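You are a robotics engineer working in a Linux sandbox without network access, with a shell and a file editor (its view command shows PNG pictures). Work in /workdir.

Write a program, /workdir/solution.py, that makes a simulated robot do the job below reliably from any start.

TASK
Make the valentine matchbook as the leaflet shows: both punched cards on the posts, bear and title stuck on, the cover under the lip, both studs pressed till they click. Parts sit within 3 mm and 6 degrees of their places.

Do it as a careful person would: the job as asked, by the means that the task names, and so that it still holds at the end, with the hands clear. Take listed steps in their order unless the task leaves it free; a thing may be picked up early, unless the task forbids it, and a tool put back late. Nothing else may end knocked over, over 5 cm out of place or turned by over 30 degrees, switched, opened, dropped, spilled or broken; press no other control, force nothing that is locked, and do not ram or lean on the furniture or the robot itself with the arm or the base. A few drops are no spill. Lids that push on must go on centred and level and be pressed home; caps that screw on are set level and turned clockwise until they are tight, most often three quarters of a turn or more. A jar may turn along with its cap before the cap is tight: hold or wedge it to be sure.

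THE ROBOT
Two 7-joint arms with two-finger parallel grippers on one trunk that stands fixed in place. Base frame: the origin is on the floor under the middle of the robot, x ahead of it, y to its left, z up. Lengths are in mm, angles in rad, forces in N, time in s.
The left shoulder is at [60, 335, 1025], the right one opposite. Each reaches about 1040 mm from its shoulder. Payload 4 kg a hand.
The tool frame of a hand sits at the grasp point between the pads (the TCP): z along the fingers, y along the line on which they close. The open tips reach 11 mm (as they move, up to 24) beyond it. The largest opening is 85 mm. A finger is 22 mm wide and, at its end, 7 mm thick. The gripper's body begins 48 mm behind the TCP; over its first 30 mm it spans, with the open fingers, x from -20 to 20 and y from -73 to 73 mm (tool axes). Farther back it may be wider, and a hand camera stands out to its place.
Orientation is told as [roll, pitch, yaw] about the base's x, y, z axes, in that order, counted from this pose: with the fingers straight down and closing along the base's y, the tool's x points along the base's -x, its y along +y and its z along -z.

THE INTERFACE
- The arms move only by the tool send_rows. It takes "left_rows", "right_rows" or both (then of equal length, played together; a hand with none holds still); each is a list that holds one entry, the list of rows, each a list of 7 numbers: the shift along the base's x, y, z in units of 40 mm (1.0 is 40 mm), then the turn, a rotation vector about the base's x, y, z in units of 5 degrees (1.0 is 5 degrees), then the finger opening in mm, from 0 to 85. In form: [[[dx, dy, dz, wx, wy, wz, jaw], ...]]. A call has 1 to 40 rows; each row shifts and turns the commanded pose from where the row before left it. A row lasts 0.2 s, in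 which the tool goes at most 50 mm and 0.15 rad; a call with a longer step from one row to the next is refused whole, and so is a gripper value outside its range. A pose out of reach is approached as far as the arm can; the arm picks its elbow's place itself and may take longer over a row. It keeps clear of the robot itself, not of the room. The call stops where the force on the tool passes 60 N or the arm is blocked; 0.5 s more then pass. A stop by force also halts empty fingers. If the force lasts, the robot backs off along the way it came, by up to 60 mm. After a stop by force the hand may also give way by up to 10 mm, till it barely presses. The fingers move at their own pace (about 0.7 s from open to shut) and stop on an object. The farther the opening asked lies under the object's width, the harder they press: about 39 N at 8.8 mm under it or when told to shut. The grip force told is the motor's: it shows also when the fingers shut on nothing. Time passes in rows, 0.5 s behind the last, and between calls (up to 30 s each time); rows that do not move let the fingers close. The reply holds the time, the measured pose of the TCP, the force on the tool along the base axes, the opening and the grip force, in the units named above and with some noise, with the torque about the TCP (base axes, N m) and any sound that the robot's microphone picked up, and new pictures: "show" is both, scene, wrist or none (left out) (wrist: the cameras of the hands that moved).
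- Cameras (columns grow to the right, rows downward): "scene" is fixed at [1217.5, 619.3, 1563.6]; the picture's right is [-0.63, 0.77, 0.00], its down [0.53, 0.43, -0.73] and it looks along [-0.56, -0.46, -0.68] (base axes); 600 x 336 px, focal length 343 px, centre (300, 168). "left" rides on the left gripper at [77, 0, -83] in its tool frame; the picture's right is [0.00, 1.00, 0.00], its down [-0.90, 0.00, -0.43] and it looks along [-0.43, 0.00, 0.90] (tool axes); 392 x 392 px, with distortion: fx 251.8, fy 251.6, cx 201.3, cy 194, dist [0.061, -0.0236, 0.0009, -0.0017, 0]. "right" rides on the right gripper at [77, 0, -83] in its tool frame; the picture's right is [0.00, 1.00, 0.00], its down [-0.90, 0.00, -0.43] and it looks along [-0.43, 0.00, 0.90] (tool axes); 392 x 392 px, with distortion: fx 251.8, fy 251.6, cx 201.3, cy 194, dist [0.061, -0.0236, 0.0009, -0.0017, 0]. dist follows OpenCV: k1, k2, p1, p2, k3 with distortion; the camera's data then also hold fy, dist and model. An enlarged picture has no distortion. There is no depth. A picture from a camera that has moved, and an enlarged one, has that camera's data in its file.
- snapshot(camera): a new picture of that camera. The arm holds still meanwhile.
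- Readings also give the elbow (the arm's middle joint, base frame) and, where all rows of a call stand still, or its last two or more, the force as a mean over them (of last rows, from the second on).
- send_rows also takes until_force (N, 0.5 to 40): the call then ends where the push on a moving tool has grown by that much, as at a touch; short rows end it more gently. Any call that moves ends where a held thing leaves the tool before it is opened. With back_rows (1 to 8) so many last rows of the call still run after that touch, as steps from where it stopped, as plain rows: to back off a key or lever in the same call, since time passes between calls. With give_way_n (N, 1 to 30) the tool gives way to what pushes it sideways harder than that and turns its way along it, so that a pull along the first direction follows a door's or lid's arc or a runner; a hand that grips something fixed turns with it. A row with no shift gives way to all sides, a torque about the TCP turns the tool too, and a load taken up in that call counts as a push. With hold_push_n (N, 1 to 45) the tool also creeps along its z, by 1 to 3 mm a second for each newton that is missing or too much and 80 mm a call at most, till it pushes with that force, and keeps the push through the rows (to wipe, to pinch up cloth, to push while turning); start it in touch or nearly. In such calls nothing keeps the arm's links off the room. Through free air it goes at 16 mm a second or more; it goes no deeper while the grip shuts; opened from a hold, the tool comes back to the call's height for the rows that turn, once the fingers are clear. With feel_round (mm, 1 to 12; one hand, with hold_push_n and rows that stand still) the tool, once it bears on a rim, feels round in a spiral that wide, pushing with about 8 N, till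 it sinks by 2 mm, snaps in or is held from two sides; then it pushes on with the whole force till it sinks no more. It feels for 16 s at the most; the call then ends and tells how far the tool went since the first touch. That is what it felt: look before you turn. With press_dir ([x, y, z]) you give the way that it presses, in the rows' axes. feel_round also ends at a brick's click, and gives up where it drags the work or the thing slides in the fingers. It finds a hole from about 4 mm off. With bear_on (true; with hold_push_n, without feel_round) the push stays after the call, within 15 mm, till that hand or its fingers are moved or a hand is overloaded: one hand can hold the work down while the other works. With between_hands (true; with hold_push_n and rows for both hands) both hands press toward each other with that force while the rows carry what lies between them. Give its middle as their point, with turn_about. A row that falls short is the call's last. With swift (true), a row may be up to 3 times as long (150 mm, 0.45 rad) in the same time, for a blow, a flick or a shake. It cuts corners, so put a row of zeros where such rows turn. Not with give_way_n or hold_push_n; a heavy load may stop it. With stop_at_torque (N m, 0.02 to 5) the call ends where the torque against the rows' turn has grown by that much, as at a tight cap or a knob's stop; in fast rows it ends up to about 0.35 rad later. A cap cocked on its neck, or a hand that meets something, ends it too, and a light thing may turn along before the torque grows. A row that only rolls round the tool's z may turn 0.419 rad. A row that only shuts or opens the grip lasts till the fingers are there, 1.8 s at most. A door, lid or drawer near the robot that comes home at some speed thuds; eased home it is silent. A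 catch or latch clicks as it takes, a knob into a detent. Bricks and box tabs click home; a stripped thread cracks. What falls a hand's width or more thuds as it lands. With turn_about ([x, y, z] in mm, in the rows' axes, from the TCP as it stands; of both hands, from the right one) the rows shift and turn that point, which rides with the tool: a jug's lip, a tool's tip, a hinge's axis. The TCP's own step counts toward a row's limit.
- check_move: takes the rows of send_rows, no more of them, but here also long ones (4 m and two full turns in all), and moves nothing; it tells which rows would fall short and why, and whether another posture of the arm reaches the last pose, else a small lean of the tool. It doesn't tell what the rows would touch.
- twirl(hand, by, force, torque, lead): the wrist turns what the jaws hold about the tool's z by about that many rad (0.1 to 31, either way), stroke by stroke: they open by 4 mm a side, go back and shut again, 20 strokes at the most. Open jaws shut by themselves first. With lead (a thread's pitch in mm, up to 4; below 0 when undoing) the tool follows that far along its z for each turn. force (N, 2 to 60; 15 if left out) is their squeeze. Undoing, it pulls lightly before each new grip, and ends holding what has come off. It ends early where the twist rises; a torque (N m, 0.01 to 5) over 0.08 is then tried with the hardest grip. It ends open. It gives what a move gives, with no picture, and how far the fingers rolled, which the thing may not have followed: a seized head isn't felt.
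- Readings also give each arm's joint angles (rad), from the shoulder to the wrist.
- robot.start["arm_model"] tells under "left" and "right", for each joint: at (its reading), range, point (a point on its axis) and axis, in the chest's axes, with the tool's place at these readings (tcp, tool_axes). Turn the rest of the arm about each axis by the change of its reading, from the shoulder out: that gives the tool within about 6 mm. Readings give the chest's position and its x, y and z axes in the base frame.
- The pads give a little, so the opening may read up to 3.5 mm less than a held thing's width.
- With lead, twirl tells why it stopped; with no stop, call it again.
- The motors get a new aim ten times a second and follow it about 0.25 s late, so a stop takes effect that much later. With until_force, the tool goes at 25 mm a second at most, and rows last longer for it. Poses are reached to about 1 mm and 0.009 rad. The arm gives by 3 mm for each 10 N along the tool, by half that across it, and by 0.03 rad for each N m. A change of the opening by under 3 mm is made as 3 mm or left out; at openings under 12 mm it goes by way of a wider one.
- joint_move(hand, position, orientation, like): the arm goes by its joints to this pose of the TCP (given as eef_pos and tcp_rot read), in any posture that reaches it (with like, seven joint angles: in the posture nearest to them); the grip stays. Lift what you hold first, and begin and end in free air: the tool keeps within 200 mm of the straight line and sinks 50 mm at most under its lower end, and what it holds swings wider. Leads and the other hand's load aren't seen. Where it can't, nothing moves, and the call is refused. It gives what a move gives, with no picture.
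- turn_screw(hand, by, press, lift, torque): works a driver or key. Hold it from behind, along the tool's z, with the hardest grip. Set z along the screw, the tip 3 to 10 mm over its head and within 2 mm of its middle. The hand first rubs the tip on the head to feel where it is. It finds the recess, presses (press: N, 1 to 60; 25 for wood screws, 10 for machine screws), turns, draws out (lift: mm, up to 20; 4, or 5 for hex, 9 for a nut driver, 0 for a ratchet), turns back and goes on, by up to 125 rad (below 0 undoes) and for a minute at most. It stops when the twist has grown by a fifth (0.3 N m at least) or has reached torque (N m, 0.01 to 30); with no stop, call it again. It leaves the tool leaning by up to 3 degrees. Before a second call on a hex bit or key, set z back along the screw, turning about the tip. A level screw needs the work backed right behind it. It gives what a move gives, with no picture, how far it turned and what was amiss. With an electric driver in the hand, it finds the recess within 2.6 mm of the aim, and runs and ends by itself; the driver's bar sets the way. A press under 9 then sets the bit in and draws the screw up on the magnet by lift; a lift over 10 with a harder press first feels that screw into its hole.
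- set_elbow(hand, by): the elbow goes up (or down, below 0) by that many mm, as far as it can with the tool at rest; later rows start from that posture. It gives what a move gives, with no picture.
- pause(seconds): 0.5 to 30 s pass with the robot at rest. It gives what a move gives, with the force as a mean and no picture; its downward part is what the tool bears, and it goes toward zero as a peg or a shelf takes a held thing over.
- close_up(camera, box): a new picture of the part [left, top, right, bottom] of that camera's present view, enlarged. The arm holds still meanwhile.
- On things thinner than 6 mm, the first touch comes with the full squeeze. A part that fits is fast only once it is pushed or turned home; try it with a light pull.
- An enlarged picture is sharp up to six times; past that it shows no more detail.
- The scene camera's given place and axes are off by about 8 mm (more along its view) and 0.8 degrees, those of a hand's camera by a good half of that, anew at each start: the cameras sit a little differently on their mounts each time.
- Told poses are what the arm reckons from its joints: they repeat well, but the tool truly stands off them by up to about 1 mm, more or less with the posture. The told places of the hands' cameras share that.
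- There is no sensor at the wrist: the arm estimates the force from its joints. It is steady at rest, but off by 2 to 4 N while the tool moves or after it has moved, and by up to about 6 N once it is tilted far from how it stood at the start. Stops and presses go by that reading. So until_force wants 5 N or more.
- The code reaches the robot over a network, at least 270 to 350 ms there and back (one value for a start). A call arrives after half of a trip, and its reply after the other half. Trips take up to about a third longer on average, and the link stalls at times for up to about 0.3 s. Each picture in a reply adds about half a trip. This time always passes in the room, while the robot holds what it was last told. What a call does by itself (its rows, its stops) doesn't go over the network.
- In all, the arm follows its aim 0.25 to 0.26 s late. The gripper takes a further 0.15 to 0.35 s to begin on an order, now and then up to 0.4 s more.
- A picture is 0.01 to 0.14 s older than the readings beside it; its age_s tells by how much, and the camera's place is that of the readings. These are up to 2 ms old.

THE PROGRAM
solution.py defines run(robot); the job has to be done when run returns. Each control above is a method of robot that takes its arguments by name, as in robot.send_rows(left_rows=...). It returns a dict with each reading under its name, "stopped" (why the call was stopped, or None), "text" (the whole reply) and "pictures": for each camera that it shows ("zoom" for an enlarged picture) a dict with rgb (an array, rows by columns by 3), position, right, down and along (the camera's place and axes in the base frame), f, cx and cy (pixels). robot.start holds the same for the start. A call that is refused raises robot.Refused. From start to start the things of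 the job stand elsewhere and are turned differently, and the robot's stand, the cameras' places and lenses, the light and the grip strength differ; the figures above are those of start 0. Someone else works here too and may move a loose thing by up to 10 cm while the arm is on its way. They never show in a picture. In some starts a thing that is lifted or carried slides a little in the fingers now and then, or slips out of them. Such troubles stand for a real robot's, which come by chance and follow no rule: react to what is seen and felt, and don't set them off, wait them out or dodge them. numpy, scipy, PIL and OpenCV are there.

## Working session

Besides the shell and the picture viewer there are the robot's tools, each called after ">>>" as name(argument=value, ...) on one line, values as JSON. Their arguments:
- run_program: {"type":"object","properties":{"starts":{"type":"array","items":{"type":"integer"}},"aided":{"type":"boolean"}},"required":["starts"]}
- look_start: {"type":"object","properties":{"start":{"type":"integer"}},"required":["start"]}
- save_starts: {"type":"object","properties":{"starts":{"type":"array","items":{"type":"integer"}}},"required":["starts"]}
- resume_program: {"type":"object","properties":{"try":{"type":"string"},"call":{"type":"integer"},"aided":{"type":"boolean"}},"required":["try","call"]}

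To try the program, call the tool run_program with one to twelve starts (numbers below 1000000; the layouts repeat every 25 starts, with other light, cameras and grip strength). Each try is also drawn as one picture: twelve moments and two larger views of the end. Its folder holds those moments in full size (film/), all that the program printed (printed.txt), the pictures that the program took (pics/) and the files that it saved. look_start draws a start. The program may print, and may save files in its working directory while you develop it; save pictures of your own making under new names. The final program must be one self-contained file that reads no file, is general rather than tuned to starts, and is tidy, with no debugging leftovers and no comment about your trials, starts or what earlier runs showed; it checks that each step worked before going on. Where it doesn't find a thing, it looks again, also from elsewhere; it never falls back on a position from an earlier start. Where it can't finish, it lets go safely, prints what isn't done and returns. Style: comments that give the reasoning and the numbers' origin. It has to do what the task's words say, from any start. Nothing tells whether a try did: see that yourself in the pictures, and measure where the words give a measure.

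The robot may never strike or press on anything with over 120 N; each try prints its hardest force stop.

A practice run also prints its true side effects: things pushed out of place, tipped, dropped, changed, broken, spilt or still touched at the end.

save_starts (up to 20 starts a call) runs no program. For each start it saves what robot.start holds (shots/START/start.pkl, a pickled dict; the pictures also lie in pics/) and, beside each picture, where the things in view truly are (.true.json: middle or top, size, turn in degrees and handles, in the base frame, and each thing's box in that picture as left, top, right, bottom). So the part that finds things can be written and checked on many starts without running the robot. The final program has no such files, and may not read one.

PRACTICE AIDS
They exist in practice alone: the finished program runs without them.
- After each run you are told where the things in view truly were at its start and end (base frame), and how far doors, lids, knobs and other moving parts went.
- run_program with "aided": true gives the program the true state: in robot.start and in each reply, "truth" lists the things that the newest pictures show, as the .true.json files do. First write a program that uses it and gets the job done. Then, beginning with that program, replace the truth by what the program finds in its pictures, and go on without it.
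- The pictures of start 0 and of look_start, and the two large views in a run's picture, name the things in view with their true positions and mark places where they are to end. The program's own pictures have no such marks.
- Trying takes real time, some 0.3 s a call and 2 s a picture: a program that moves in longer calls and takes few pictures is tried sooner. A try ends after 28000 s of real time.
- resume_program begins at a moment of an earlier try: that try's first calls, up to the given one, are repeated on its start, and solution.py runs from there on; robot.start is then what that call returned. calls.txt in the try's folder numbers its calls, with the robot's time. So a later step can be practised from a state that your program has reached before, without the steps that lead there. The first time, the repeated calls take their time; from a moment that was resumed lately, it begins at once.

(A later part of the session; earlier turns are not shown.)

>>> run_program(starts=[138,141,142,143,144,145,146,147,148,149,150,151], aided=true)

```text
start 138: the program ran to its end; ended at 1169 s after 523 calls; force stops 0; side effects: none; picture: runs/090_start138/film.png
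truly, at the start (base frame, mm): blue punched card middle [675.0, 155.0, 771.0], turned 178.0 degrees; pink punched card middle [675.0, -275.0, 771.0], turned -178.0 degrees; padded bear sticker middle [580.0, 139.0, 771.0], turned -180.0 degrees; padded title sticker middle [580.0, -295.0, 771.0], turned -180.0 degrees; red press stud middle [558.0, 25.0, 766.0], turned 20.0 degrees; red press stud middle [575.0, -80.0, 766.0], turned -115.0 degrees; matchbook leaflet middle [649.0, 505.0, 883.0], turned -91.0 degrees; matchbook wrap spine middle [640.0, -85.0, 768.0], turned to -0.0 degrees (shut 90.0, open 0.0); matchbook wrap front cover middle [640.0, -133.0, 768.0], turned to -0.0 degrees (shut 90.0, open 0.0); matchbook wrap middle [640.0, -30.0, 768.0], turned -180.0 degrees; grey project board middle [635.0, -60.0, 760.0], turned -90.0 degrees; matchbook wrap foot fold middle [640.0, 26.0, 768.0], turned to 0.0 degrees (shut 90.0, open 0.0); matchbook wrap lip middle [640.0, 41.0, 768.0], turned to 0.0 degrees (shut 90.0, open 0.0)
truly, at the end (base frame, mm): padded title sticker middle [581.0, -295.0, 771.0], turned 180.0 degrees; red press stud middle [597.0, -118.0, 765.0], turned -5.0 degrees; red press stud middle [659.0, 15.0, 780.0], turned -117.0 degrees; matchbook leaflet middle [649.0, 505.0, 883.0], turned -91.0 degrees
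truly, parts that move: matchbook wrap spine turns from 90 (shut) to 0 (open) degrees: -0 at the start, -1.4 to 118.2 on the way, 89 at the end; matchbook wrap front cover turns from 90 (shut) to 0 (open) degrees: -0 at the start, -0 to 95.4 on the way, 90.5 at the end; matchbook wrap foot fold turns from 90 (shut) to 0 (open) degrees: 0 at the start, 0 to 118.4 on the way, 101.2 at the end; matchbook wrap lip turns from 90 (shut) to 0 (open) degrees: 0 at the start, 0 to 89.2 on the way, 76.4 at the end; heart matchbook cover turns from 0 (shut) to 165 (open) degrees: -0 at the start, -0 to -0 on the way, -0 at the end

start 141: the program ran to its end; ended at 1271 s after 571 calls; force stops 0; side effects: none; picture: runs/090_start141/film.png
truly, at the start (base frame, mm): blue punched card middle [625.0, 155.0, 771.0], turned 178.0 degrees; pink punched card middle [625.0, -275.0, 771.0], turned -178.0 degrees; padded bear sticker middle [530.0, 138.0, 771.0], turned 180.0 degrees; padded title sticker middle [530.0, -295.0, 771.0], turned 180.0 degrees; red press stud middle [562.0, -198.0, 766.0], turned -81.0 degrees; red press stud middle [476.0, -76.0, 758.0], turned 137.0 degrees; matchbook wrap front cover middle [590.0, -133.0, 768.0], turned to -0.0 degrees (shut 90.0, open 0.0); matchbook wrap spine middle [590.0, -86.0, 768.0], turned to -0.0 degrees (shut 90.0, open 0.0); grey project board middle [585.0, -60.0, 760.0], turned -90.0 degrees; matchbook wrap middle [590.0, -30.0, 768.0], turned 180.0 degrees; matchbook wrap lip middle [590.0, 41.0, 768.0], turned to 0.0 degrees (shut 90.0, open 0.0); matchbook wrap foot fold middle [590.0, 26.0, 768.0], turned to 0.0 degrees (shut 90.0, open 0.0); matchbook leaflet middle [573.0, 442.0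, 883.0], turned -87.0 degrees; floral card scrap middle [786.0, -204.0, 756.0], turned -92.0 degrees; word sticker middle [746.0, -455.0, 751.0], turned -90.0 degrees; word sticker middle [765.0, -455.0, 751.0], turned -90.0 degrees
truly, at the end (base frame, mm): blue punched card middle [591.0, -28.0, 770.0], turned 180.0 degrees; pink punched card middle [590.0, -28.0, 771.0], turned 180.0 degrees; padded bear sticker middle [591.0, -38.0, 773.0], turned 179.0 degrees; padded title sticker middle [591.0, -65.0, 777.0], turned 179.0 degrees; red press stud middle [573.0, 13.0, 780.0], turned 30.0 degrees; red press stud middle [609.0, 13.0, 780.0], turned 62.0 degrees; matchbook leaflet middle [573.0, 442.0, 883.0], turned -87.0 degrees; word sticker middle [746.0, -455.0, 751.0], turned -90.0 degrees
truly, parts that move: matchbook wrap front cover turns from 90 (shut) to 0 (open) degrees: -0 at the start, -0.1 to 97.2 on the way, 92.6 at the end; matchbook wrap spine turns from 90 (shut) to 0 (open) degrees: -0 at the start, -2.4 to 119 on the way, 86.9 at the end; matchbook wrap lip turns from 90 (shut) to 0 (open) degrees: 0 at the start, 0 to 95.3 on the way, 76.9 at the end; matchbook wrap foot fold turns from 90 (shut) to 0 (open) degrees: 0 at the start, -0.9 to 117.5 on the way, 101.1 at the end

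start 142: the program ran to its end; ended at 1203 s after 576 calls; force stops 0; side effects: none; picture: runs/090_start142/film.png
truly, at the start (base frame, mm): blue punched card middle [675.0, 155.0, 771.0], turned 178.0 degrees; pink punched card middle [675.0, -275.0, 771.0], turned -178.0 degrees; padded bear sticker middle [580.0, 138.0, 771.0], turned 180.0 degrees; padded title sticker middle [580.0, -295.0, 771.0], turned 180.0 degrees; red press stud middle [521.0, -173.0, 758.0], turned -173.0 degrees; red press stud middle [585.0, -190.0, 765.0], turned 88.0 degrees; matchbook wrap front cover middle [640.0, -133.0, 768.0], turned to -0.0 degrees (shut 90.0, open 0.0); matchbook wrap spine middle [640.0, -86.0, 768.0], turned to -0.0 degrees (shut 90.0, open 0.0); grey project board middle [635.0, -60.0, 760.0], turned -90.0 degrees; matchbook leaflet middle [610.0, 484.0, 883.0], turned -90.0 degrees; matchbook wrap middle [640.0, -30.0, 768.0], turned 180.0 degrees; matchbook wrap lip middle [640.0, 41.0, 768.0], turned to 0.0 degrees (shut 90.0, open 0.0); matchbook wrap foot fold middle [640.0, 26.0, 768.0], turned to 0.0 degrees (shut 90.0, open 0.0); floral card scrap middle [836.0, -204.0, 756.0], turned -92.0 degrees; pink library card middle [835.0, 335.0, 750.0], turned -86.0 degrees
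truly, at the end (base frame, mm): blue punched card middle [641.0, -29.0, 770.0], turned 179.0 degrees; padded bear sticker middle [641.0, -39.0, 773.0], turned 179.0 degrees; padded title sticker middle [641.0, -66.0, 777.0], turned 180.0 degrees; matchbook leaflet middle [610.0, 484.0, 883.0], turned -90.0 degrees
truly, parts that move: matchbook wrap front cover turns from 90 (shut) to 0 (open) degrees: -0 at the start, -0 to 103.7 on the way, 100.7 at the end; matchbook wrap spine turns from 90 (shut) to 0 (open) degrees: -0 at the start, -2.2 to 118 on the way, 78.7 at the end; matchbook wrap lip turns from 90 (shut) to 0 (open) degrees: 0 at the start, 0 to 95.3 on the way, 77 at the end; matchbook wrap foot fold turns from 90 (shut) to 0 (open) degrees: 0 at the start, 0 to 118.9 on the way, 100.9 at the end

start 143: the program ran to its end; ended at 1318 s after 596 calls; force stops 0; side effects: none; picture: runs/090_start143/film.png
truly, at the start (base frame, mm): blue punched card middle [675.0, 205.0, 771.0], turned 178.0 degrees; pink punched card middle [675.0, -225.0, 771.0], turned -178.0 degrees; padded bear sticker middle [580.0, 188.0, 771.0], turned 180.0 degrees; padded title sticker middle [580.0, -245.0, 771.0], turned 180.0 degrees; red press stud middle [579.0, 95.0, 766.0], turned -22.0 degrees; red press stud middle [536.0, -163.0, 766.0], turned -56.0 degrees; matchbook leaflet middle [643.0, 527.0, 883.0], turned -91.0 degrees; matchbook wrap front cover middle [640.0, -83.0, 768.0], turned to -0.0 degrees (shut 90.0, open 0.0); matchbook wrap spine middle [640.0, -36.0, 768.0], turned to -0.0 degrees (shut 90.0, open 0.0); grey project board middle [635.0, -10.0, 760.0], turned -90.0 degrees; matchbook wrap middle [640.0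, 20.0, 768.0], turned 180.0 degrees; matchbook wrap foot fold middle [640.0, 76.0, 768.0], turned to 0.0 degrees (shut 90.0, open 0.0); matchbook wrap lip middle [640.0, 91.0, 768.0], turned to 0.0 degrees (shut 90.0, open 0.0)
truly, at the end (base frame, mm): blue punched card middle [641.0, 24.0, 770.0], turned 178.0 degrees; padded bear sticker middle [641.0, 16.0, 773.0], turned 178.0 degrees; padded title sticker middle [642.0, -13.0, 777.0], turned 179.0 degrees; red press stud middle [661.0, 65.0, 780.0], turned 11.0 degrees; red press stud middle [625.0, 65.0, 780.0], turned 120.0 degrees; matchbook leaflet middle [643.0, 527.0, 883.0], turned -91.0 degrees
truly, parts that move: matchbook wrap front cover turns from 90 (shut) to 0 (open) degrees: -0 at the start, -0.1 to 95.6 on the way, 91.2 at the end; matchbook wrap spine turns from 90 (shut) to 0 (open) degrees: -0 at the start, -1.6 to 118.3 on the way, 88.3 at the end; matchbook wrap foot fold turns from 90 (shut) to 0 (open) degrees: 0 at the start, 0 to 119.3 on the way, 101.3 at the end; matchbook wrap lip turns from 90 (shut) to 0 (open) degrees: 0 at the start, -1.9 to 89.3 on the way, 76.6 at the end

start 144: the program ran to its end; ended at 1332 s after 624 calls; force stops 0; side effects: none; picture: runs/090_start144/film.png
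truly, at the start (base frame, mm): blue punched card middle [725.0, 255.0, 771.0], turned 178.0 degrees; pink punched card middle [725.0, -175.0, 771.0], turned -178.0 degrees; padded bear sticker middle [630.0, 239.0, 771.0], turned -180.0 degrees; padded title sticker middle [630.0, -195.0, 771.0], turned -180.0 degrees; red press stud middle [671.0, -92.0, 766.0], turned -107.0 degrees; red press stud middle [632.0, -2.0, 766.0], turned 155.0 degrees; matchbook leaflet middle [671.0, 597.0, 883.0], turned -86.0 degrees; matchbook wrap front cover middle [690.0, -33.0, 768.0], turned to -0.0 degrees (shut 90.0, open 0.0); matchbook wrap spine middle [690.0, 15.0, 768.0], turned to -0.0 degrees (shut 90.0, open 0.0); grey project board middle [685.0, 40.0, 760.0], turned -90.0 degrees; matchbook wrap middle [690.0, 70.0, 768.0], turned -180.0 degrees; matchbook wrap lip middle [690.0, 141.0, 768.0], turned to 0.0 degrees (shut 90.0, open 0.0); matchbook wrap foot fold middle [690.0, 126.0, 768.0], turned to 0.0 degrees (shut 90.0, open 0.0)
truly, at the end (base frame, mm): padded title sticker middle [691.0, 33.0, 777.0], turned 179.0 degrees; red press stud middle [710.0, 111.0, 780.0], turned -24.0 degrees; matchbook leaflet middle [671.0, 597.0, 883.0], turned -86.0 degrees
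truly, parts that move: matchbook wrap front cover turns from 90 (shut) to 0 (open) degrees: -0 at the start, -0 to 97.1 on the way, 95.8 at the end; matchbook wrap spine turns from 90 (shut) to 0 (open) degrees: -0 at the start, -1.8 to 118.5 on the way, 83.7 at the end; matchbook wrap lip turns from 90 (shut) to 0 (open) degrees: 0 at the start, 0 to 94.3 on the way, 76.7 at the end; matchbook wrap foot fold turns from 90 (shut) to 0 (open) degrees: 0 at the start, -0.2 to 117.1 on the way, 101.2 at the end; heart matchbook cover turns from 0 (shut) to 165 (open) degrees: -0 at the start, -0 to -0 on the way, -0 at the end; cow print matchbook cover turns from 0 (shut) to 165 (open) degrees: 165.2 at the start, 165.2 to 165.2 on the way, 165.2 at the end

start 145: the program ran to its end; ended at 1192 s after 577 calls; force stops 0; side effects: none; picture: runs/090_start145/film.png
truly, at the start (base frame, mm): blue punched card middle [725.0, 155.0, 771.0], turned 178.0 degrees; pink punched card middle [725.0, -275.0, 771.0], turned -178.0 degrees; padded bear sticker middle [630.0, 139.0, 771.0], turned -180.0 degrees; padded title sticker middle [630.0, -295.0, 771.0], turned -180.0 degrees; red press stud middle [802.0, 34.0, 758.0], turned -85.0 degrees; red press stud middle [577.0, -54.0, 758.0], turned -126.0 degrees; matchbook wrap lip middle [690.0, 41.0, 768.0], turned to 0.0 degrees (shut 90.0, open 0.0); matchbook leaflet middle [688.0, 465.0, 883.0], turned -85.0 degrees; matchbook wrap foot fold middle [690.0, 26.0, 768.0], turned to 0.0 degrees (shut 90.0, open 0.0); matchbook wrap spine middle [690.0, -85.0, 768.0], turned to -0.0 degrees (shut 90.0, open 0.0); matchbook wrap front cover middle [690.0, -133.0, 768.0], turned to -0.0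 degrees (shut 90.0, open 0.0); matchbook wrap middle [690.0, -30.0, 768.0], turned -180.0 degrees; grey project board middle [685.0, -60.0, 760.0], turned -90.0 degrees
truly, at the end (base frame, mm): padded title sticker middle [689.0, -63.0, 777.0], turned -180.0 degrees; red press stud middle [708.0, 15.0, 780.0], turned 156.0 degrees; matchbook leaflet middle [688.0, 465.0, 883.0], turned -85.0 degrees
truly, parts that move: matchbook wrap lip turns from 90 (shut) to 0 (open) degrees: 0 at the start, -0.1 to 89.5 on the way, 76.5 at the end; matchbook wrap foot fold turns from 90 (shut) to 0 (open) degrees: 0 at the start, 0 to 114.1 on the way, 101.4 at the end; matchbook wrap spine turns from 90 (shut) to 0 (open) degrees: -0 at the start, -1.3 to 118.7 on the way, 89.5 at the end; matchbook wrap front cover turns from 90 (shut) to 0 (open) degrees: -0 at the start, -0 to 95.4 on the way, 90 at the end; heart matchbook cover turns from 0 (shut) to 165 (open) degrees: -0 at the start, -0 to -0 on the way, -0 at the end

start 146: the program ran to its end; ended at 1346 s after 642 calls; force stops 0; side effects: none; picture: runs/090_start146/film.png
truly, at the start (base frame, mm): blue punched card middle [675.0, 155.0, 771.0], turned 178.0 degrees; pink punched card middle [675.0, -275.0, 771.0], turned -178.0 degrees; padded bear sticker middle [580.0, 138.0, 771.0], turned 180.0 degrees; padded title sticker middle [580.0, -295.0, 771.0], turned 180.0 degrees; red press stud middle [603.0, -228.0, 766.0], turned 47.0 degrees; red press stud middle [610.0, -266.0, 766.0], turned 120.0 degrees; matchbook wrap lip middle [640.0, 41.0, 768.0], turned to 0.0 degrees (shut 90.0, open 0.0); matchbook wrap foot fold middle [640.0, 26.0, 768.0], turned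 to 0.0 degrees (shut 90.0, open 0.0); matchbook wrap middle [640.0, -30.0, 768.0], turned 180.0 degrees; matchbook leaflet middle [641.0, 458.0, 883.0], turned -85.0 degrees; grey project board middle [635.0, -60.0, 760.0], turned -90.0 degrees; matchbook wrap front cover middle [640.0, -133.0, 768.0], turned to -0.0 degrees (shut 90.0, open 0.0); matchbook wrap spine middle [640.0, -86.0, 768.0], turned to -0.0 degrees (shut 90.0, open 0.0); pink library card middle [835.0, 335.0, 750.0], turned -86.0 degrees
truly, at the end (base frame, mm): blue punched card middle [645.0, -22.0, 770.0], turned 179.0 degrees; padded bear sticker middle [644.0, -31.0, 773.0], turned 178.0 degrees; padded title sticker middle [645.0, -61.0, 777.0], turned 179.0 degrees; matchbook leaflet middle [641.0, 458.0, 883.0], turned -85.0 degrees
truly, parts that move: matchbook wrap lip turns from 90 (shut) to 0 (open) degrees: 0 at the start, 0 to 95.8 on the way, 77.1 at the end; matchbook wrap foot fold turns from 90 (shut) to 0 (open) degrees: 0 at the start, -0.3 to 115.6 on the way, 100.8 at the end; matchbook wrap front cover turns from 90 (shut) to 0 (open) degrees: -0 at the start, -0 to 96.1 on the way, 92.3 at the end; matchbook wrap spine turns from 90 (shut) to 0 (open) degrees: -0 at the start, -1.5 to 118.5 on the way, 87.2 at the end

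start 147: the program ran to its end; ended at 659 s after 269 calls; force stops 0; side effects: none; picture: runs/090_start147/film.png
truly, at the start (base frame, mm): blue punched card middle [675.0, 55.0, 771.0], turned 178.0 degrees; pink punched card middle [675.0, -375.0, 771.0], turned -178.0 degrees; padded bear sticker middle [580.0, 39.0, 771.0], turned -180.0 degrees; padded title sticker middle [580.0, -395.0, 771.0], turned -180.0 degrees; red press stud middle [511.0, -335.0, 758.0], turned 15.0 degrees; red press stud middle [702.0, -291.0, 766.0], turned 98.0 degrees; matchbook wrap front cover middle [640.0, -233.0, 768.0], turned to -0.0 degrees (shut 90.0, open 0.0); matchbook leaflet middle [624.0, 367.0, 883.0], turned -89.0 degrees; matchbook wrap lip middle [640.0, -59.0, 768.0], turned to 0.0 degrees (shut 90.0, open 0.0); matchbook wrap spine middle [640.0, -185.0, 768.0], turned to -0.0 degrees (shut 90.0, open 0.0); matchbook wrap foot fold middle [640.0, -74.0, 768.0], turned to 0.0 degrees (shut 90.0, open 0.0); grey project board middle [635.0, -160.0, 760.0], turned -90.0 degrees; matchbook wrap middle [640.0, -130.0, 768.0], turned -180.0 degrees; floral card scrap middle [836.0, -303.0, 756.0], turned -92.0 degrees
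truly, at the end (base frame, mm): blue punched card middle [676.0, 57.0, 771.0], turned 178.0 degrees; pink punched card middle [676.0, -373.0, 771.0], turned -178.0 degrees; padded bear sticker middle [581.0, 40.0, 771.0], turned -180.0 degrees; padded title sticker middle [581.0, -393.0, 771.0], turned -180.0 degrees; red press stud middle [527.0, -358.0, 756.0], turned 34.0 degrees; red press stud middle [567.0, -288.0, 770.0], turned -114.0 degrees; matchbook leaflet middle [624.0, 367.0, 883.0], turned -89.0 degrees; matchbook wrap front cover middle [641.0, -232.0, 769.0], turned to -0.0 degrees (shut 90.0, open 0.0); matchbook wrap spine middle [641.0, -184.0, 769.0], turned to 0.2 degrees (shut 90.0, open 0.0)
truly, parts that move: matchbook wrap front cover turns from 90 (shut) to 0 (open) degrees: -0 at the start, -0 to -0 on the way, -0 at the end; matchbook wrap lip turns from 90 (shut) to 0 (open) degrees: 0 at the start, 0 to 0 on the way, -0 at the end; matchbook wrap spine turns from 90 (shut) to 0 (open) degrees: -0 at the start, -0 to 0.2 on the way, 0.2 at the end; matchbook wrap foot fold turns from 90 (shut) to 0 (open) degrees: 0 at the start, 0 to 0.1 on the way, 0.1 at the end; punch lever turns from 0 (shut) to 13 (open) degrees: -0 at the start, -0 to -0 on the way, -0 at the end

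start 148: the program ran to its end; ended at 426 s after 179 calls; force stops 0; side effects: none; picture: runs/090_start148/film.png
truly, at the start (base frame, mm): blue punched card middle [725.0, 155.0, 771.0], turned 178.0 degrees; pink punched card middle [725.0, -275.0, 771.0], turned -178.0 degrees; padded bear sticker middle [630.0, 139.0, 771.0], turned -180.0 degrees; padded title sticker middle [630.0, -295.0, 771.0], turned -180.0 degrees; red press stud middle [755.0, -104.0, 766.0], turned -56.0 degrees; matchbook wrap lip middle [690.0, 41.0, 768.0], turned to 0.0 degrees (shut 90.0, open 0.0); matchbook wrap foot fold middle [690.0, 26.0, 768.0], turned to 0.0 degrees (shut 90.0, open 0.0); matchbook leaflet middle [662.0, 493.0, 883.0], turned -89.0 degrees; matchbook wrap middle [690.0, -30.0, 768.0], turned -180.0 degrees; grey project board middle [685.0, -60.0, 760.0], turned -90.0 degrees; matchbook wrap spine middle [690.0, -85.0, 768.0], turned to -0.0 degrees (shut 90.0, open 0.0)
truly, at the end (base frame, mm): blue punched card middle [725.0, 155.0, 771.0], turned 178.0 degrees; pink punched card middle [725.0, -275.0, 771.0], turned -178.0 degrees; padded bear sticker middle [630.0, 139.0, 771.0], turned -180.0 degrees; padded title sticker middle [630.0, -295.0, 771.0], turned -180.0 degrees; red press stud middle [648.0, -172.0, 765.0], turned 43.0 degrees; red press stud middle [680.0, -223.0, 766.0], turned -11.0 degrees; matchbook leaflet middle [662.0, 493.0, 883.0], turned -89.0 degrees
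truly, parts that move: matchbook wrap lip turns from 90 (shut) to 0 (open) degrees: 0 at the start, 0 to 0 on the way, 0 at the end; matchbook wrap foot fold turns from 90 (shut) to 0 (open) degrees: 0 at the start, 0 to 0.1 on the way, 0.1 at the end; matchbook wrap spine turns from 90 (shut) to 0 (open) degrees: -0 at the start, -0 to 0.2 on the way, 0.1 at the end; matchbook wrap front cover turns from 90 (shut) to 0 (open) degrees: -0 at the start, -0 to -0 on the way, -0 at the end

start 149: the program ran to its end; ended at 1291 s after 571 calls; force stops 0; side effects: none; picture: runs/090_start149/film.png
truly, at the start (base frame, mm): blue punched card middle [675.0, 105.0, 771.0], turned 178.0 degrees; pink punched card middle [675.0, -325.0, 771.0], turned -178.0 degrees; padded bear sticker middle [580.0, 89.0, 771.0], turned -180.0 degrees; padded title sticker middle [580.0, -345.0, 771.0], turned -180.0 degrees; red press stud middle [713.0, -209.0, 766.0], turned 87.0 degrees; red press stud middle [749.0, -161.0, 757.0], turned 95.0 degrees; matchbook leaflet middle [634.0, 438.0, 883.0], turned -95.0 degrees; matchbook wrap front cover middle [640.0, -183.0, 768.0], turned to -0.0 degrees (shut 90.0, open 0.0); matchbook wrap spine middle [640.0, -135.0, 768.0], turned to -0.0 degrees (shut 90.0, open 0.0); matchbook wrap lip middle [640.0, -9.0, 768.0], turned to 0.0 degrees (shut 90.0, open 0.0); matchbook wrap foot fold middle [640.0, -24.0, 768.0], turned to 0.0 degrees (shut 90.0, open 0.0); matchbook wrap middle [640.0, -80.0, 768.0], turned -180.0 degrees; grey project board middle [635.0, -110.0, 760.0], turned -90.0 degrees
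truly, at the end (base frame, mm): blue punched card middle [641.0, -78.0, 770.0], turned 178.0 degrees; padded bear sticker middle [640.0, -88.0, 773.0], turned 177.0 degrees; padded title sticker middle [641.0, -115.0, 777.0], turned 178.0 degrees; red press stud middle [661.0, -37.0, 780.0], turned -44.0 degrees; matchbook leaflet middle [634.0, 438.0, 883.0], turned -95.0 degrees
truly, parts that move: matchbook wrap front cover turns from 90 (shut) to 0 (open) degrees: -0 at the start, -0 to 95.8 on the way, 93.3 at the end; matchbook wrap spine turns from 90 (shut) to 0 (open) degrees: -0 at the start, -2 to 118.4 on the way, 86.2 at the end; matchbook wrap lip turns from 90 (shut) to 0 (open) degrees: 0 at the start, 0 to 95.7 on the way, 77 at the end; matchbook wrap foot fold turns from 90 (shut) to 0 (open) degrees: 0 at the start, -0.1 to 119.6 on the way, 100.9 at the end

start 150: the program ran to its end; ended at 1224 s after 560 calls; force stops 0; side effects: none; picture: runs/090_start150/film.png
truly, at the start (base frame, mm): blue punched card middle [675.0, 155.0, 771.0], turned 178.0 degrees; pink punched card middle [675.0, -275.0, 771.0], turned -178.0 degrees; padded bear sticker middle [580.0, 138.0, 771.0], turned 180.0 degrees; padded title sticker middle [580.0, -295.0, 771.0], turned 180.0 degrees; red press stud middle [496.0, -331.0, 757.0], turned -90.0 degrees; red press stud middle [743.0, -141.0, 758.0], turned -2.0 degrees; matchbook wrap front cover middle [640.0, -133.0, 768.0], turned to -0.0 degrees (shut 90.0, open 0.0); matchbook wrap spine middle [640.0, -86.0, 768.0], turned to -0.0 degrees (shut 90.0, open 0.0); grey project board middle [635.0, -60.0, 760.0], turned -90.0 degrees; matchbook wrap middle [640.0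, -30.0, 768.0], turned 180.0 degrees; matchbook wrap foot fold middle [640.0, 26.0, 768.0], turned to 0.0 degrees (shut 90.0, open 0.0); matchbook wrap lip middle [640.0, 41.0, 768.0], turned to 0.0 degrees (shut 90.0, open 0.0); floral card scrap middle [836.0, -204.0, 756.0], turned -92.0 degrees; matchbook leaflet middle [635.0, 478.0, 883.0], turned -95.0 degrees
truly, at the end (base frame, mm): blue punched card middle [638.0, -29.0, 770.0], turned 178.0 degrees; padded bear sticker middle [638.0, -39.0, 773.0], turned 178.0 degrees; padded title sticker middle [637.0, -67.0, 777.0], turned 178.0 degrees; matchbook leaflet middle [635.0, 478.0, 883.0], turned -95.0 degrees
truly, parts that move: matchbook wrap front cover turns from 90 (shut) to 0 (open) degrees: -0 at the start, -0.1 to 102.9 on the way, 100.2 at the end; matchbook wrap spine turns from 90 (shut) to 0 (open) degrees: -0 at the start, -2.3 to 118.9 on the way, 79.2 at the end; matchbook wrap foot fold turns from 90 (shut) to 0 (open) degrees: 0 at the start, -0.3 to 114.6 on the way, 101.3 at the end; matchbook wrap lip turns from 90 (shut) to 0 (open) degrees: 0 at the start, -2.5 to 89.8 on the way, 76.6 at the end

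start 151: the program ran to its end; ended at 415 s after 177 calls; force stops 0; side effects: none; picture: runs/090_start151/film.png
truly, at the start (base frame, mm): blue punched card middle [675.0, 155.0, 771.0], turned 178.0 degrees; pink punched card middle [675.0, -275.0, 771.0], turned -178.0 degrees; padded bear sticker middle [580.0, 138.0, 771.0], turned 180.0 degrees; padded title sticker middle [580.0, -295.0, 771.0], turned 180.0 degrees; red press stud middle [588.0, 52.0, 766.0], turned -38.0 degrees; red press stud middle [722.0, -56.0, 766.0], turned 81.0 degrees; matchbook leaflet middle [633.0, 479.0, 883.0], turned -95.0 degrees; matchbook wrap front cover middle [640.0, -133.0, 768.0], turned to -0.0 degrees (shut 90.0, open 0.0); matchbook wrap spine middle [640.0, -86.0, 768.0], turned to -0.0 degrees (shut 90.0, open 0.0); matchbook wrap lip middle [640.0, 41.0, 768.0], turned to 0.0 degrees (shut 90.0, open 0.0); matchbook wrap middle [640.0, -30.0, 768.0], turned 180.0 degrees; grey project board middle [635.0, -60.0, 760.0], turned -90.0 degrees; matchbook wrap foot fold middle [640.0, 26.0, 768.0], turned to 0.0 degrees (shut 90.0, open 0.0); pink library card middle [835.0, 335.0, 750.0], turned -86.0 degrees; cream library card middle [832.0, 415.0, 750.0], turned -93.0 degrees
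truly, at the end (base frame, mm): blue punched card middle [675.0, 155.0, 771.0], turned 178.0 degrees; pink punched card middle [675.0, -275.0, 771.0], turned -178.0 degrees; padded bear sticker middle [580.0, 138.0, 771.0], turned 180.0 degrees; padded title sticker middle [580.0, -295.0, 771.0], turned 180.0 degrees; red press stud middle [588.0, -118.0, 765.0], turned -22.0 degrees; red press stud middle [722.0, -56.0, 766.0], turned 81.0 degrees; matchbook leaflet middle [633.0, 479.0, 883.0], turned -95.0 degrees
truly, parts that move: matchbook wrap front cover turns from 90 (shut) to 0 (open) degrees: -0 at the start, -0 to -0 on the way, -0 at the end; matchbook wrap spine turns from 90 (shut) to 0 (open) degrees: -0 at the start, -0 to 0.2 on the way, 0.2 at the end; matchbook wrap lip turns from 90 (shut) to 0 (open) degrees: 0 at the start, 0 to 0 on the way, 0 at the end; matchbook wrap foot fold turns from 90 (shut) to 0 (open) degrees: 0 at the start, 0 to 0.1 on the way, 0.1 at the end
```

```bash
cd /workdir; cat dev/sm.sh; echo; cat dev/lg.sh; echo; wc -l src/*.py; ls; dev/sm.sh 090
```

```text
#!/bin/bash
# sm.sh run [extra-regex]: troubles and outcome of each start
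for d in /workdir/runs/$1_start*; do echo "== $(basename $d)"; grep -A1 -E 'TROUBLE' $d/log.txt | grep -v '^--' | cut -c1-260; grep -E "CRASH" $d/log.txt | python3 -c "
import sys
for l in sys.stdin: print('CRASH',l.strip()[-230:])"; [ -n "$2" ] && grep -E "$2" $d/log.txt | cut -c1-200; grep -E 'DONE' $d/log.txt; done; true

#!/bin/bash
# lg.sh run start [from-checkpoint] [exclude-regex]
sed -n "/${3:-CHECKPOINT setup}/,\$p" /workdir/runs/$1_start$2/log.txt | grep -v -E "^[0-9.]+ rest |rated|NEAR|unwound${4:+|$4}" | python3 -c "
import sys
for l in sys.stdin:
    l=l.rstrip()
    print(l[:12]+' CRASH '+l[-260:] if 'CRASH' in l else l[:190])"

   481 src/a_base.py
   207 src/b_kit.py
   170 src/c_job.py
   424 src/d_parts.py
   139 src/e_folds.py
   396 src/f_studs.py
    81 src/g_main.py
  1898 total
__pycache__
dev
pics
runs
shots
solution.py
src
start0
== 090_start138
158.5 TROUBLE forced drop parked 0.83
158.5    TRUE red press stud:[558, 25, 766] y20.0 t0 | red press stud:[566, -194, 775] y-117.0 t0
202.9 TROUBLE forced drop parked 0.68
202.9    TRUE red press stud:[558, 25, 766] y20.0 t0 | red press stud:[565, -214, 766] y-117.0 t0
306.9 TROUBLE no stud is to be seen where one should be
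306.9    TRUE red press stud:[558, 25, 766] y20.0 t0 | red press stud:[565, -190, 770] y-117.0 t0
743.9 TROUBLE forced drop stud1 0.51
743.9    TRUE red press stud:[566, -189, 770] y-117.0 t0 | red press stud:[653, -104, 776] y-76.0 t180
854.3 TROUBLE forced drop stud2 0.66
854.3    TRUE red press stud:[598, -101, 765] y-5.0 t90 | red press stud:[659, 15, 780] y-117.0 t0
903.2 TROUBLE the right hand did not get a grip
903.2    TRUE red press stud:[598, -104, 765] y-5.0 t90 | red press stud:[659, 15, 780] y-117.0 t0
948.3 TROUBLE the right hand did not get a grip
948.3    TRUE red press stud:[597, -107, 765] y-5.0 t90 | red press stud:[659, 15, 780] y-117.0 t0
991.6 TROUBLE the right hand did not get a grip
991.6    TRUE red press stud:[598, -109, 765] y-6.0 t90 | red press stud:[659, 15, 780] y-117.0 t0
1031.4 TROUBLE the right hand did not get a grip
1031.4    TRUE red press stud:[597, -111, 765] y-5.0 t90 | red press stud:[659, 15, 780] y-117.0 t0
1075.7 TROUBLE the right hand did not get a grip
1075.7    TRUE red press stud:[597, -113, 765] y-4.0 t90 | red press stud:[659, 15, 780] y-117.0 t0
1115.4 TROUBLE the right hand did not get a grip
1115.4    TRUE red press stud:[597, -115, 765] y-5.0 t90 | red press stud:[659, 15, 780] y-117.0 t0
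1158.5 TROUBLE the right hand did not get a grip
1158.5    TRUE red press stud:[597, -118, 765] y-5.0 t90 | red press stud:[659, 15, 780] y-117.0 t0
CRASH 1161.3 CRASH make:1881>persist:1829>fasten:1790>gather_studs:1782 GiveUp('a stud cannot be found or stood up')
== 090_start141
169.6 TROUBLE forced drop parked 0.66
169.6    TRUE red press stud:[529, -185, 766] y-157.0 t180 | red press stud:[562, -198, 766] y-81.0 t0
214.3 TROUBLE forced drop parked 0.82
214.3    TRUE red press stud:[524, -257, 766] y-81.0 t0 | red press stud:[529, -185, 766] y-157.0 t180
407.1 TROUBLE no stud is to be seen where one should be
407.1    TRUE red press stud:[514, -189, 770] y62.0 t0 | red press stud:[524, -257, 766] y-81.0 t0
856.1 TROUBLE forced drop stud1 0.31
856.1    TRUE red press stud:[515, -189, 770] y62.0 t0 | red press stud:[603, -174, 766] y-1.0 t180
974.5 TROUBLE forced drop stud2 0.53
974.5    TRUE red press stud:[533, -157, 767] y-11.0 t126 | red press stud:[609, 13, 780] y62.0 t0
1259.9 DONE
== 090_start142
156.3 TROUBLE forced drop parked 0.92
156.3    TRUE red press stud:[543, -273, 766] y14.0 t180 | red press stud:[585, -190, 765] y88.0 t90
176.0 TROUBLE no stud is to be seen where one should be
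176.0    TRUE red press stud:[585, -190, 765] y88.0 t90
218.8 TROUBLE forced drop parked 0.58
218.8    TRUE red press stud:[569, -139, 765] y38.0 t90 | red press stud:[620, -257, 766] y11.0 t180
321.6 TROUBLE no stud is to be seen where one should be
321.6    TRUE 
786.4 TROUBLE forced drop stud1 0.80
786.4    TRUE red press stud:[566, -189, 770] y46.0 t0 | red press stud:[638, -30, 783] y51.0 t179
977.2 TROUBLE forced drop stud2 0.26
977.2    TRUE red press stud:[631, -173, 766] y45.0 t0 | red press stud:[659, 13, 780] y-96.0 t0
1192.8 DONE
== 090_start143
164.2 TROUBLE forced drop parked 0.78
164.2    TRUE red press stud:[546, -150, 766] y170.0 t180 | red press stud:[579, 95, 766] y-22.0 t0
212.6 TROUBLE forced drop parked 0.89
212.6    TRUE red press stud:[572, -53, 765] y-179.0 t90 | red press stud:[579, 95, 766] y-22.0 t0
229.0 TROUBLE no stud is to be seen where one should be
229.0    TRUE red press stud:[579, -123, 765] y145.0 t90 | red press stud:[579, 95, 766] y-22.0 t0
779.3 TROUBLE forced drop stud1 0.82
779.3    TRUE red press stud:[565, -140, 770] y-109.0 t0 | red press stud:[632, 16, 783] y60.0 t179
1016.4 TROUBLE forced drop stud2 0.39
1016.4    TRUE red press stud:[564, -228, 765] y35.0 t90 | red press stud:[660, 64, 780] y12.0 t0
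1307.1 DONE
== 090_start144
171.4 TROUBLE forced drop parked 0.33
171.4    TRUE red press stud:[647, -74, 765] y9.0 t90 | red press stud:[671, -92, 766] y-107.0 t0
189.9 TROUBLE no stud is to be seen where one should be
189.9    TRUE red press stud:[647, -74, 765] y9.0 t90 | red press stud:[651, -155, 765] y-8.0 t90
233.0 TROUBLE forced drop parked 0.62
233.0    TRUE red press stud:[611, -171, 766] y11.0 t180 | red press stud:[647, -74, 765] y9.0 t90
273.9 TROUBLE the right hand did not get a grip
273.9    TRUE red press stud:[648, -77, 765] y9.0 t90
422.6 TROUBLE the right hand did not get a grip
422.6    TRUE red press stud:[648, -80, 765] y9.0 t90
462.0 TROUBLE the right hand did not get a grip
462.0    TRUE red press stud:[648, -82, 765] y7.0 t90
496.4 TROUBLE the right hand did not get a grip
496.4    TRUE red press stud:[616, -134, 770] y-115.0 t0 | red press stud:[649, -84, 765] y7.0 t90
960.7 TROUBLE forced drop stud1 0.30
960.7    TRUE red press stud:[616, -90, 770] y-23.0 t0 | red press stud:[680, -67, 766] y101.0 t180
1069.7 TROUBLE forced drop stud2 0.41
1069.7    TRUE red press stud:[634, -60, 766] y111.0 t180 | red press stud:[709, 113, 780] y-24.0 t0
1321.1 DONE
== 090_start145
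159.2 TROUBLE forced drop parked 0.71
159.2    TRUE red press stud:[639, -154, 766] y-69.0 t180 | red press stud:[802, 34, 758] y-85.0 t126
202.0 TROUBLE forced drop parked 0.67
202.0    TRUE red press stud:[622, -113, 765] y-20.0 t90 | red press stud:[802, 34, 758] y-85.0 t126
483.3 TROUBLE something slipped out of the left hand
483.3    TRUE bear sticker:[630, 139, 771] y-180.0 t0 | blue card:[692, -18, 774] y-180.0 t5 | pink card:[725, -275, 771] y-178.0 t0 | title sticker:[630, -295, 771] y-180.0 t0
831.8 TROUBLE forced drop stud1 0.14
831.8    TRUE red press stud:[616, -189, 770] y156.0 t0 | red press stud:[669, -201, 766] y-119.0 t180
936.5 TROUBLE forced drop stud2 0.39
936.5    TRUE red press stud:[640, -163, 766] y-119.0 t180 | red press stud:[708, 15, 780] y156.0 t0
1182.6 DONE
== 090_start146
155.1 TROUBLE forced drop parked 0.53
155.1    TRUE red press stud:[568, -267, 766] y-121.0 t180 | red press stud:[603, -228, 766] y47.0 t0
203.8 TROUBLE forced drop parked 0.54
203.8    TRUE red press stud:[581, -177, 765] y113.0 t90 | red press stud:[603, -228, 766] y47.0 t0
339.2 TROUBLE no stud is to be seen where one should be
339.2    TRUE red press stud:[565, -191, 770] y-132.0 t0 | red press stud:[603, -228, 766] y47.0 t0
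762.1 TROUBLE forced drop stud1 0.68
762.1    TRUE red press stud:[565, -191, 770] y-132.0 t0 | red press stud:[634, -90, 775] y-13.0 t90
789.2 TROUBLE something slipped out of the right hand
789.2    TRUE red press stud:[634, -162, 764] y-154.0 t42 | red press stud:[634, -90, 775] y-13.0 t90
1013.5 TROUBLE no stud is to be seen where one should be
1013.5    TRUE red press stud:[651, -116, 775] y-3.0 t90 | red press stud:[663, 16, 780] y-35.0 t0
1065.2 TROUBLE forced drop stud2 0.73
1065.2    TRUE red press stud:[622, -238, 765] y51.0 t90 | red press stud:[663, 16, 780] y-35.0 t0
1088.7 TROUBLE no stud is to be seen where one should be
1088.7    TRUE red press stud:[622, -238, 765] y51.0 t90 | red press stud:[663, 16, 780] y-35.0 t0
1140.8 TROUBLE something slipped out of the right hand
1140.8    TRUE red press stud:[618, -243, 765] y21.0 t90 | red press stud:[663, 16, 780] y-35.0 t0
1335.9 DONE
== 090_start147
181.9 TROUBLE forced drop parked 0.23
181.9    TRUE red press stud:[525, -342, 757] y9.0 t90
225.0 TROUBLE forced drop parked 0.75
225.0    TRUE red press stud:[571, -313, 766] y95.0 t180
266.8 TROUBLE the right hand did not get a grip
266.8    TRUE red press stud:[525, -345, 757] y11.0 t90 | red press stud:[571, -313, 766] y95.0 t180
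311.9 TROUBLE the right hand did not get a grip
311.9    TRUE red press stud:[525, -348, 757] y12.0 t90
494.4 TROUBLE the right hand did not get a grip
494.4    TRUE red press stud:[526, -352, 757] y12.0 t90 | red press stud:[567, -288, 770] y-114.0 t0
561.6 TROUBLE the right hand did not get a grip
561.6    TRUE red press stud:[527, -355, 757] y12.0 t90 | red press stud:[567, -288, 770] y-114.0 t0
603.1 TROUBLE the right hand did not get a grip
603.1    TRUE red press stud:[527, -358, 757] y13.0 t90 | red press stud:[567, -288, 770] y-114.0 t0
647.5 TROUBLE the right hand did not get a grip
647.5    TRUE red press stud:[527, -358, 756] y34.0 t43
CRASH 650.3 CRASH make:1881>gather_studs:1782 GiveUp('a stud cannot be found or stood up')
== 090_start148
171.4 TROUBLE forced drop parked 0.56
171.4    TRUE red press stud:[644, -164, 765] y31.0 t90 | red press stud:[755, -104, 766] y-56.0 t0
216.3 TROUBLE forced drop parked 0.77
216.3    TRUE red press stud:[643, -249, 766] y-11.0 t180 | red press stud:[644, -164, 765] y31.0 t90
253.4 TROUBLE the right hand did not get a grip
253.4    TRUE red press stud:[643, -249, 766] y-11.0 t180 | red press stud:[645, -166, 765] y33.0 t90
293.5 TROUBLE the right hand did not get a grip
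293.5    TRUE red press stud:[643, -249, 766] y-11.0 t180 | red press stud:[646, -168, 765] y36.0 t90
309.2 TROUBLE no stud is to be seen where one should be
309.2    TRUE red press stud:[646, -168, 765] y36.0 t90 | red press stud:[680, -223, 766] y-11.0 t180
331.0 TROUBLE no stud is to be seen where one should be
331.0    TRUE red press stud:[646, -168, 765] y36.0 t90 | red press stud:[680, -223, 766] y-11.0 t180
371.9 TROUBLE the right hand did not get a grip
371.9    TRUE red press stud:[647, -171, 765] y38.0 t90 | red press stud:[680, -223, 766] y-11.0 t180
414.5 TROUBLE the right hand did not get a grip
414.5    TRUE red press stud:[648, -172, 765] y43.0 t90 | red press stud:[680, -223, 766] y-11.0 t180
CRASH 417.3 CRASH make:1881>gather_studs:1782 GiveUp('a stud cannot be found or stood up')
== 090_start149
160.3 TROUBLE forced drop parked 0.76
160.3    TRUE red press stud:[593, -262, 765] y117.0 t90 | red press stud:[749, -161, 757] y95.0 t90
205.5 TROUBLE forced drop parked 0.70
205.5    TRUE red press stud:[593, -262, 765] y117.0 t90 | red press stud:[620, -152, 776] y28.0 t90
363.7 TROUBLE no stud is to be seen where one should be
363.7    TRUE red press stud:[562, -177, 765] y143.0 t90 | red press stud:[565, -240, 770] y-43.0 t0
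870.4 TROUBLE forced drop stud1 0.44
870.4    TRUE red press stud:[566, -240, 770] y-43.0 t0 | red press stud:[638, -244, 765] y-2.0 t90
993.8 TROUBLE forced drop stud2 0.58
993.8    TRUE red press stud:[555, -266, 765] y92.0 t90 | red press stud:[660, -37, 780] y-43.0 t0
1280.1 DONE
== 090_start150
161.8 TROUBLE forced drop parked 0.71
161.8    TRUE red press stud:[554, -159, 765] y25.0 t90 | red press stud:[743, -141, 758] y-2.0 t0
229.8 TROUBLE forced drop parked 0.97
229.8    TRUE red press stud:[563, -219, 765] y24.0 t72 | red press stud:[743, -141, 758] y-2.0 t0
739.6 TROUBLE forced drop stud1 0.97
739.6    TRUE red press stud:[565, -191, 770] y27.0 t0 | red press stud:[651, -9, 781] y38.0 t42
758.7 TROUBLE the red thing is not a loose stud
758.7    TRUE red press stud:[565, -191, 770] y27.0 t0 | red press stud:[651, -9, 781] y39.0 t42
783.0 TROUBLE the red thing is not a loose stud
783.0    TRUE red press stud:[565, -191, 770] y27.0 t0 | red press stud:[651, -8, 781] y39.0 t42
801.9 TROUBLE the red thing is not a loose stud
801.9    TRUE red press stud:[565, -191, 770] y27.0 t0 | red press stud:[651, -8, 781] y39.0 t43
827.6 TROUBLE the red thing is not a loose stud
827.6    TRUE red press stud:[651, -8, 781] y39.0 t43
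943.5 TROUBLE forced drop stud2 0.90
943.5    TRUE red press stud:[582, -108, 766] y-99.0 t180 | red press stud:[658, 12, 780] y27.0 t0
1213.5 DONE
== 090_start151
154.0 TROUBLE forced drop parked 0.62
154.0    TRUE red press stud:[589, -128, 766] y177.0 t180 | red press stud:[722, -56, 766] y81.0 t0
200.9 TROUBLE forced drop parked 0.78
200.9    TRUE red press stud:[591, -109, 765] y-24.0 t90 | red press stud:[722, -56, 766] y81.0 t0
236.6 TROUBLE the right hand did not get a grip
236.6    TRUE red press stud:[591, -112, 765] y-23.0 t90 | red press stud:[722, -56, 766] y81.0 t0
280.7 TROUBLE the right hand did not get a grip
280.7    TRUE red press stud:[590, -114, 765] y-23.0 t90 | red press stud:[722, -56, 766] y81.0 t0
296.5 TROUBLE no stud is to be seen where one should be
296.5    TRUE red press stud:[590, -114, 765] y-23.0 t90 | red press stud:[722, -56, 766] y81.0 t0
318.4 TROUBLE no stud is to be seen where one should be
318.4    TRUE red press stud:[590, -114, 765] y-23.0 t90 | red press stud:[722, -56, 766] y81.0 t0
361.8 TROUBLE the right hand did not get a grip
361.8    TRUE red press stud:[589, -116, 765] y-23.0 t90 | red press stud:[722, -56, 766] y81.0 t0
404.3 TROUBLE the right hand did not get a grip
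404.3    TRUE red press stud:[588, -118, 765] y-22.0 t90 | red press stud:[722, -56, 766] y81.0 t0
CRASH 407.1 CRASH make:1881>gather_studs:1782 GiveUp('a stud cannot be found or stood up')
```

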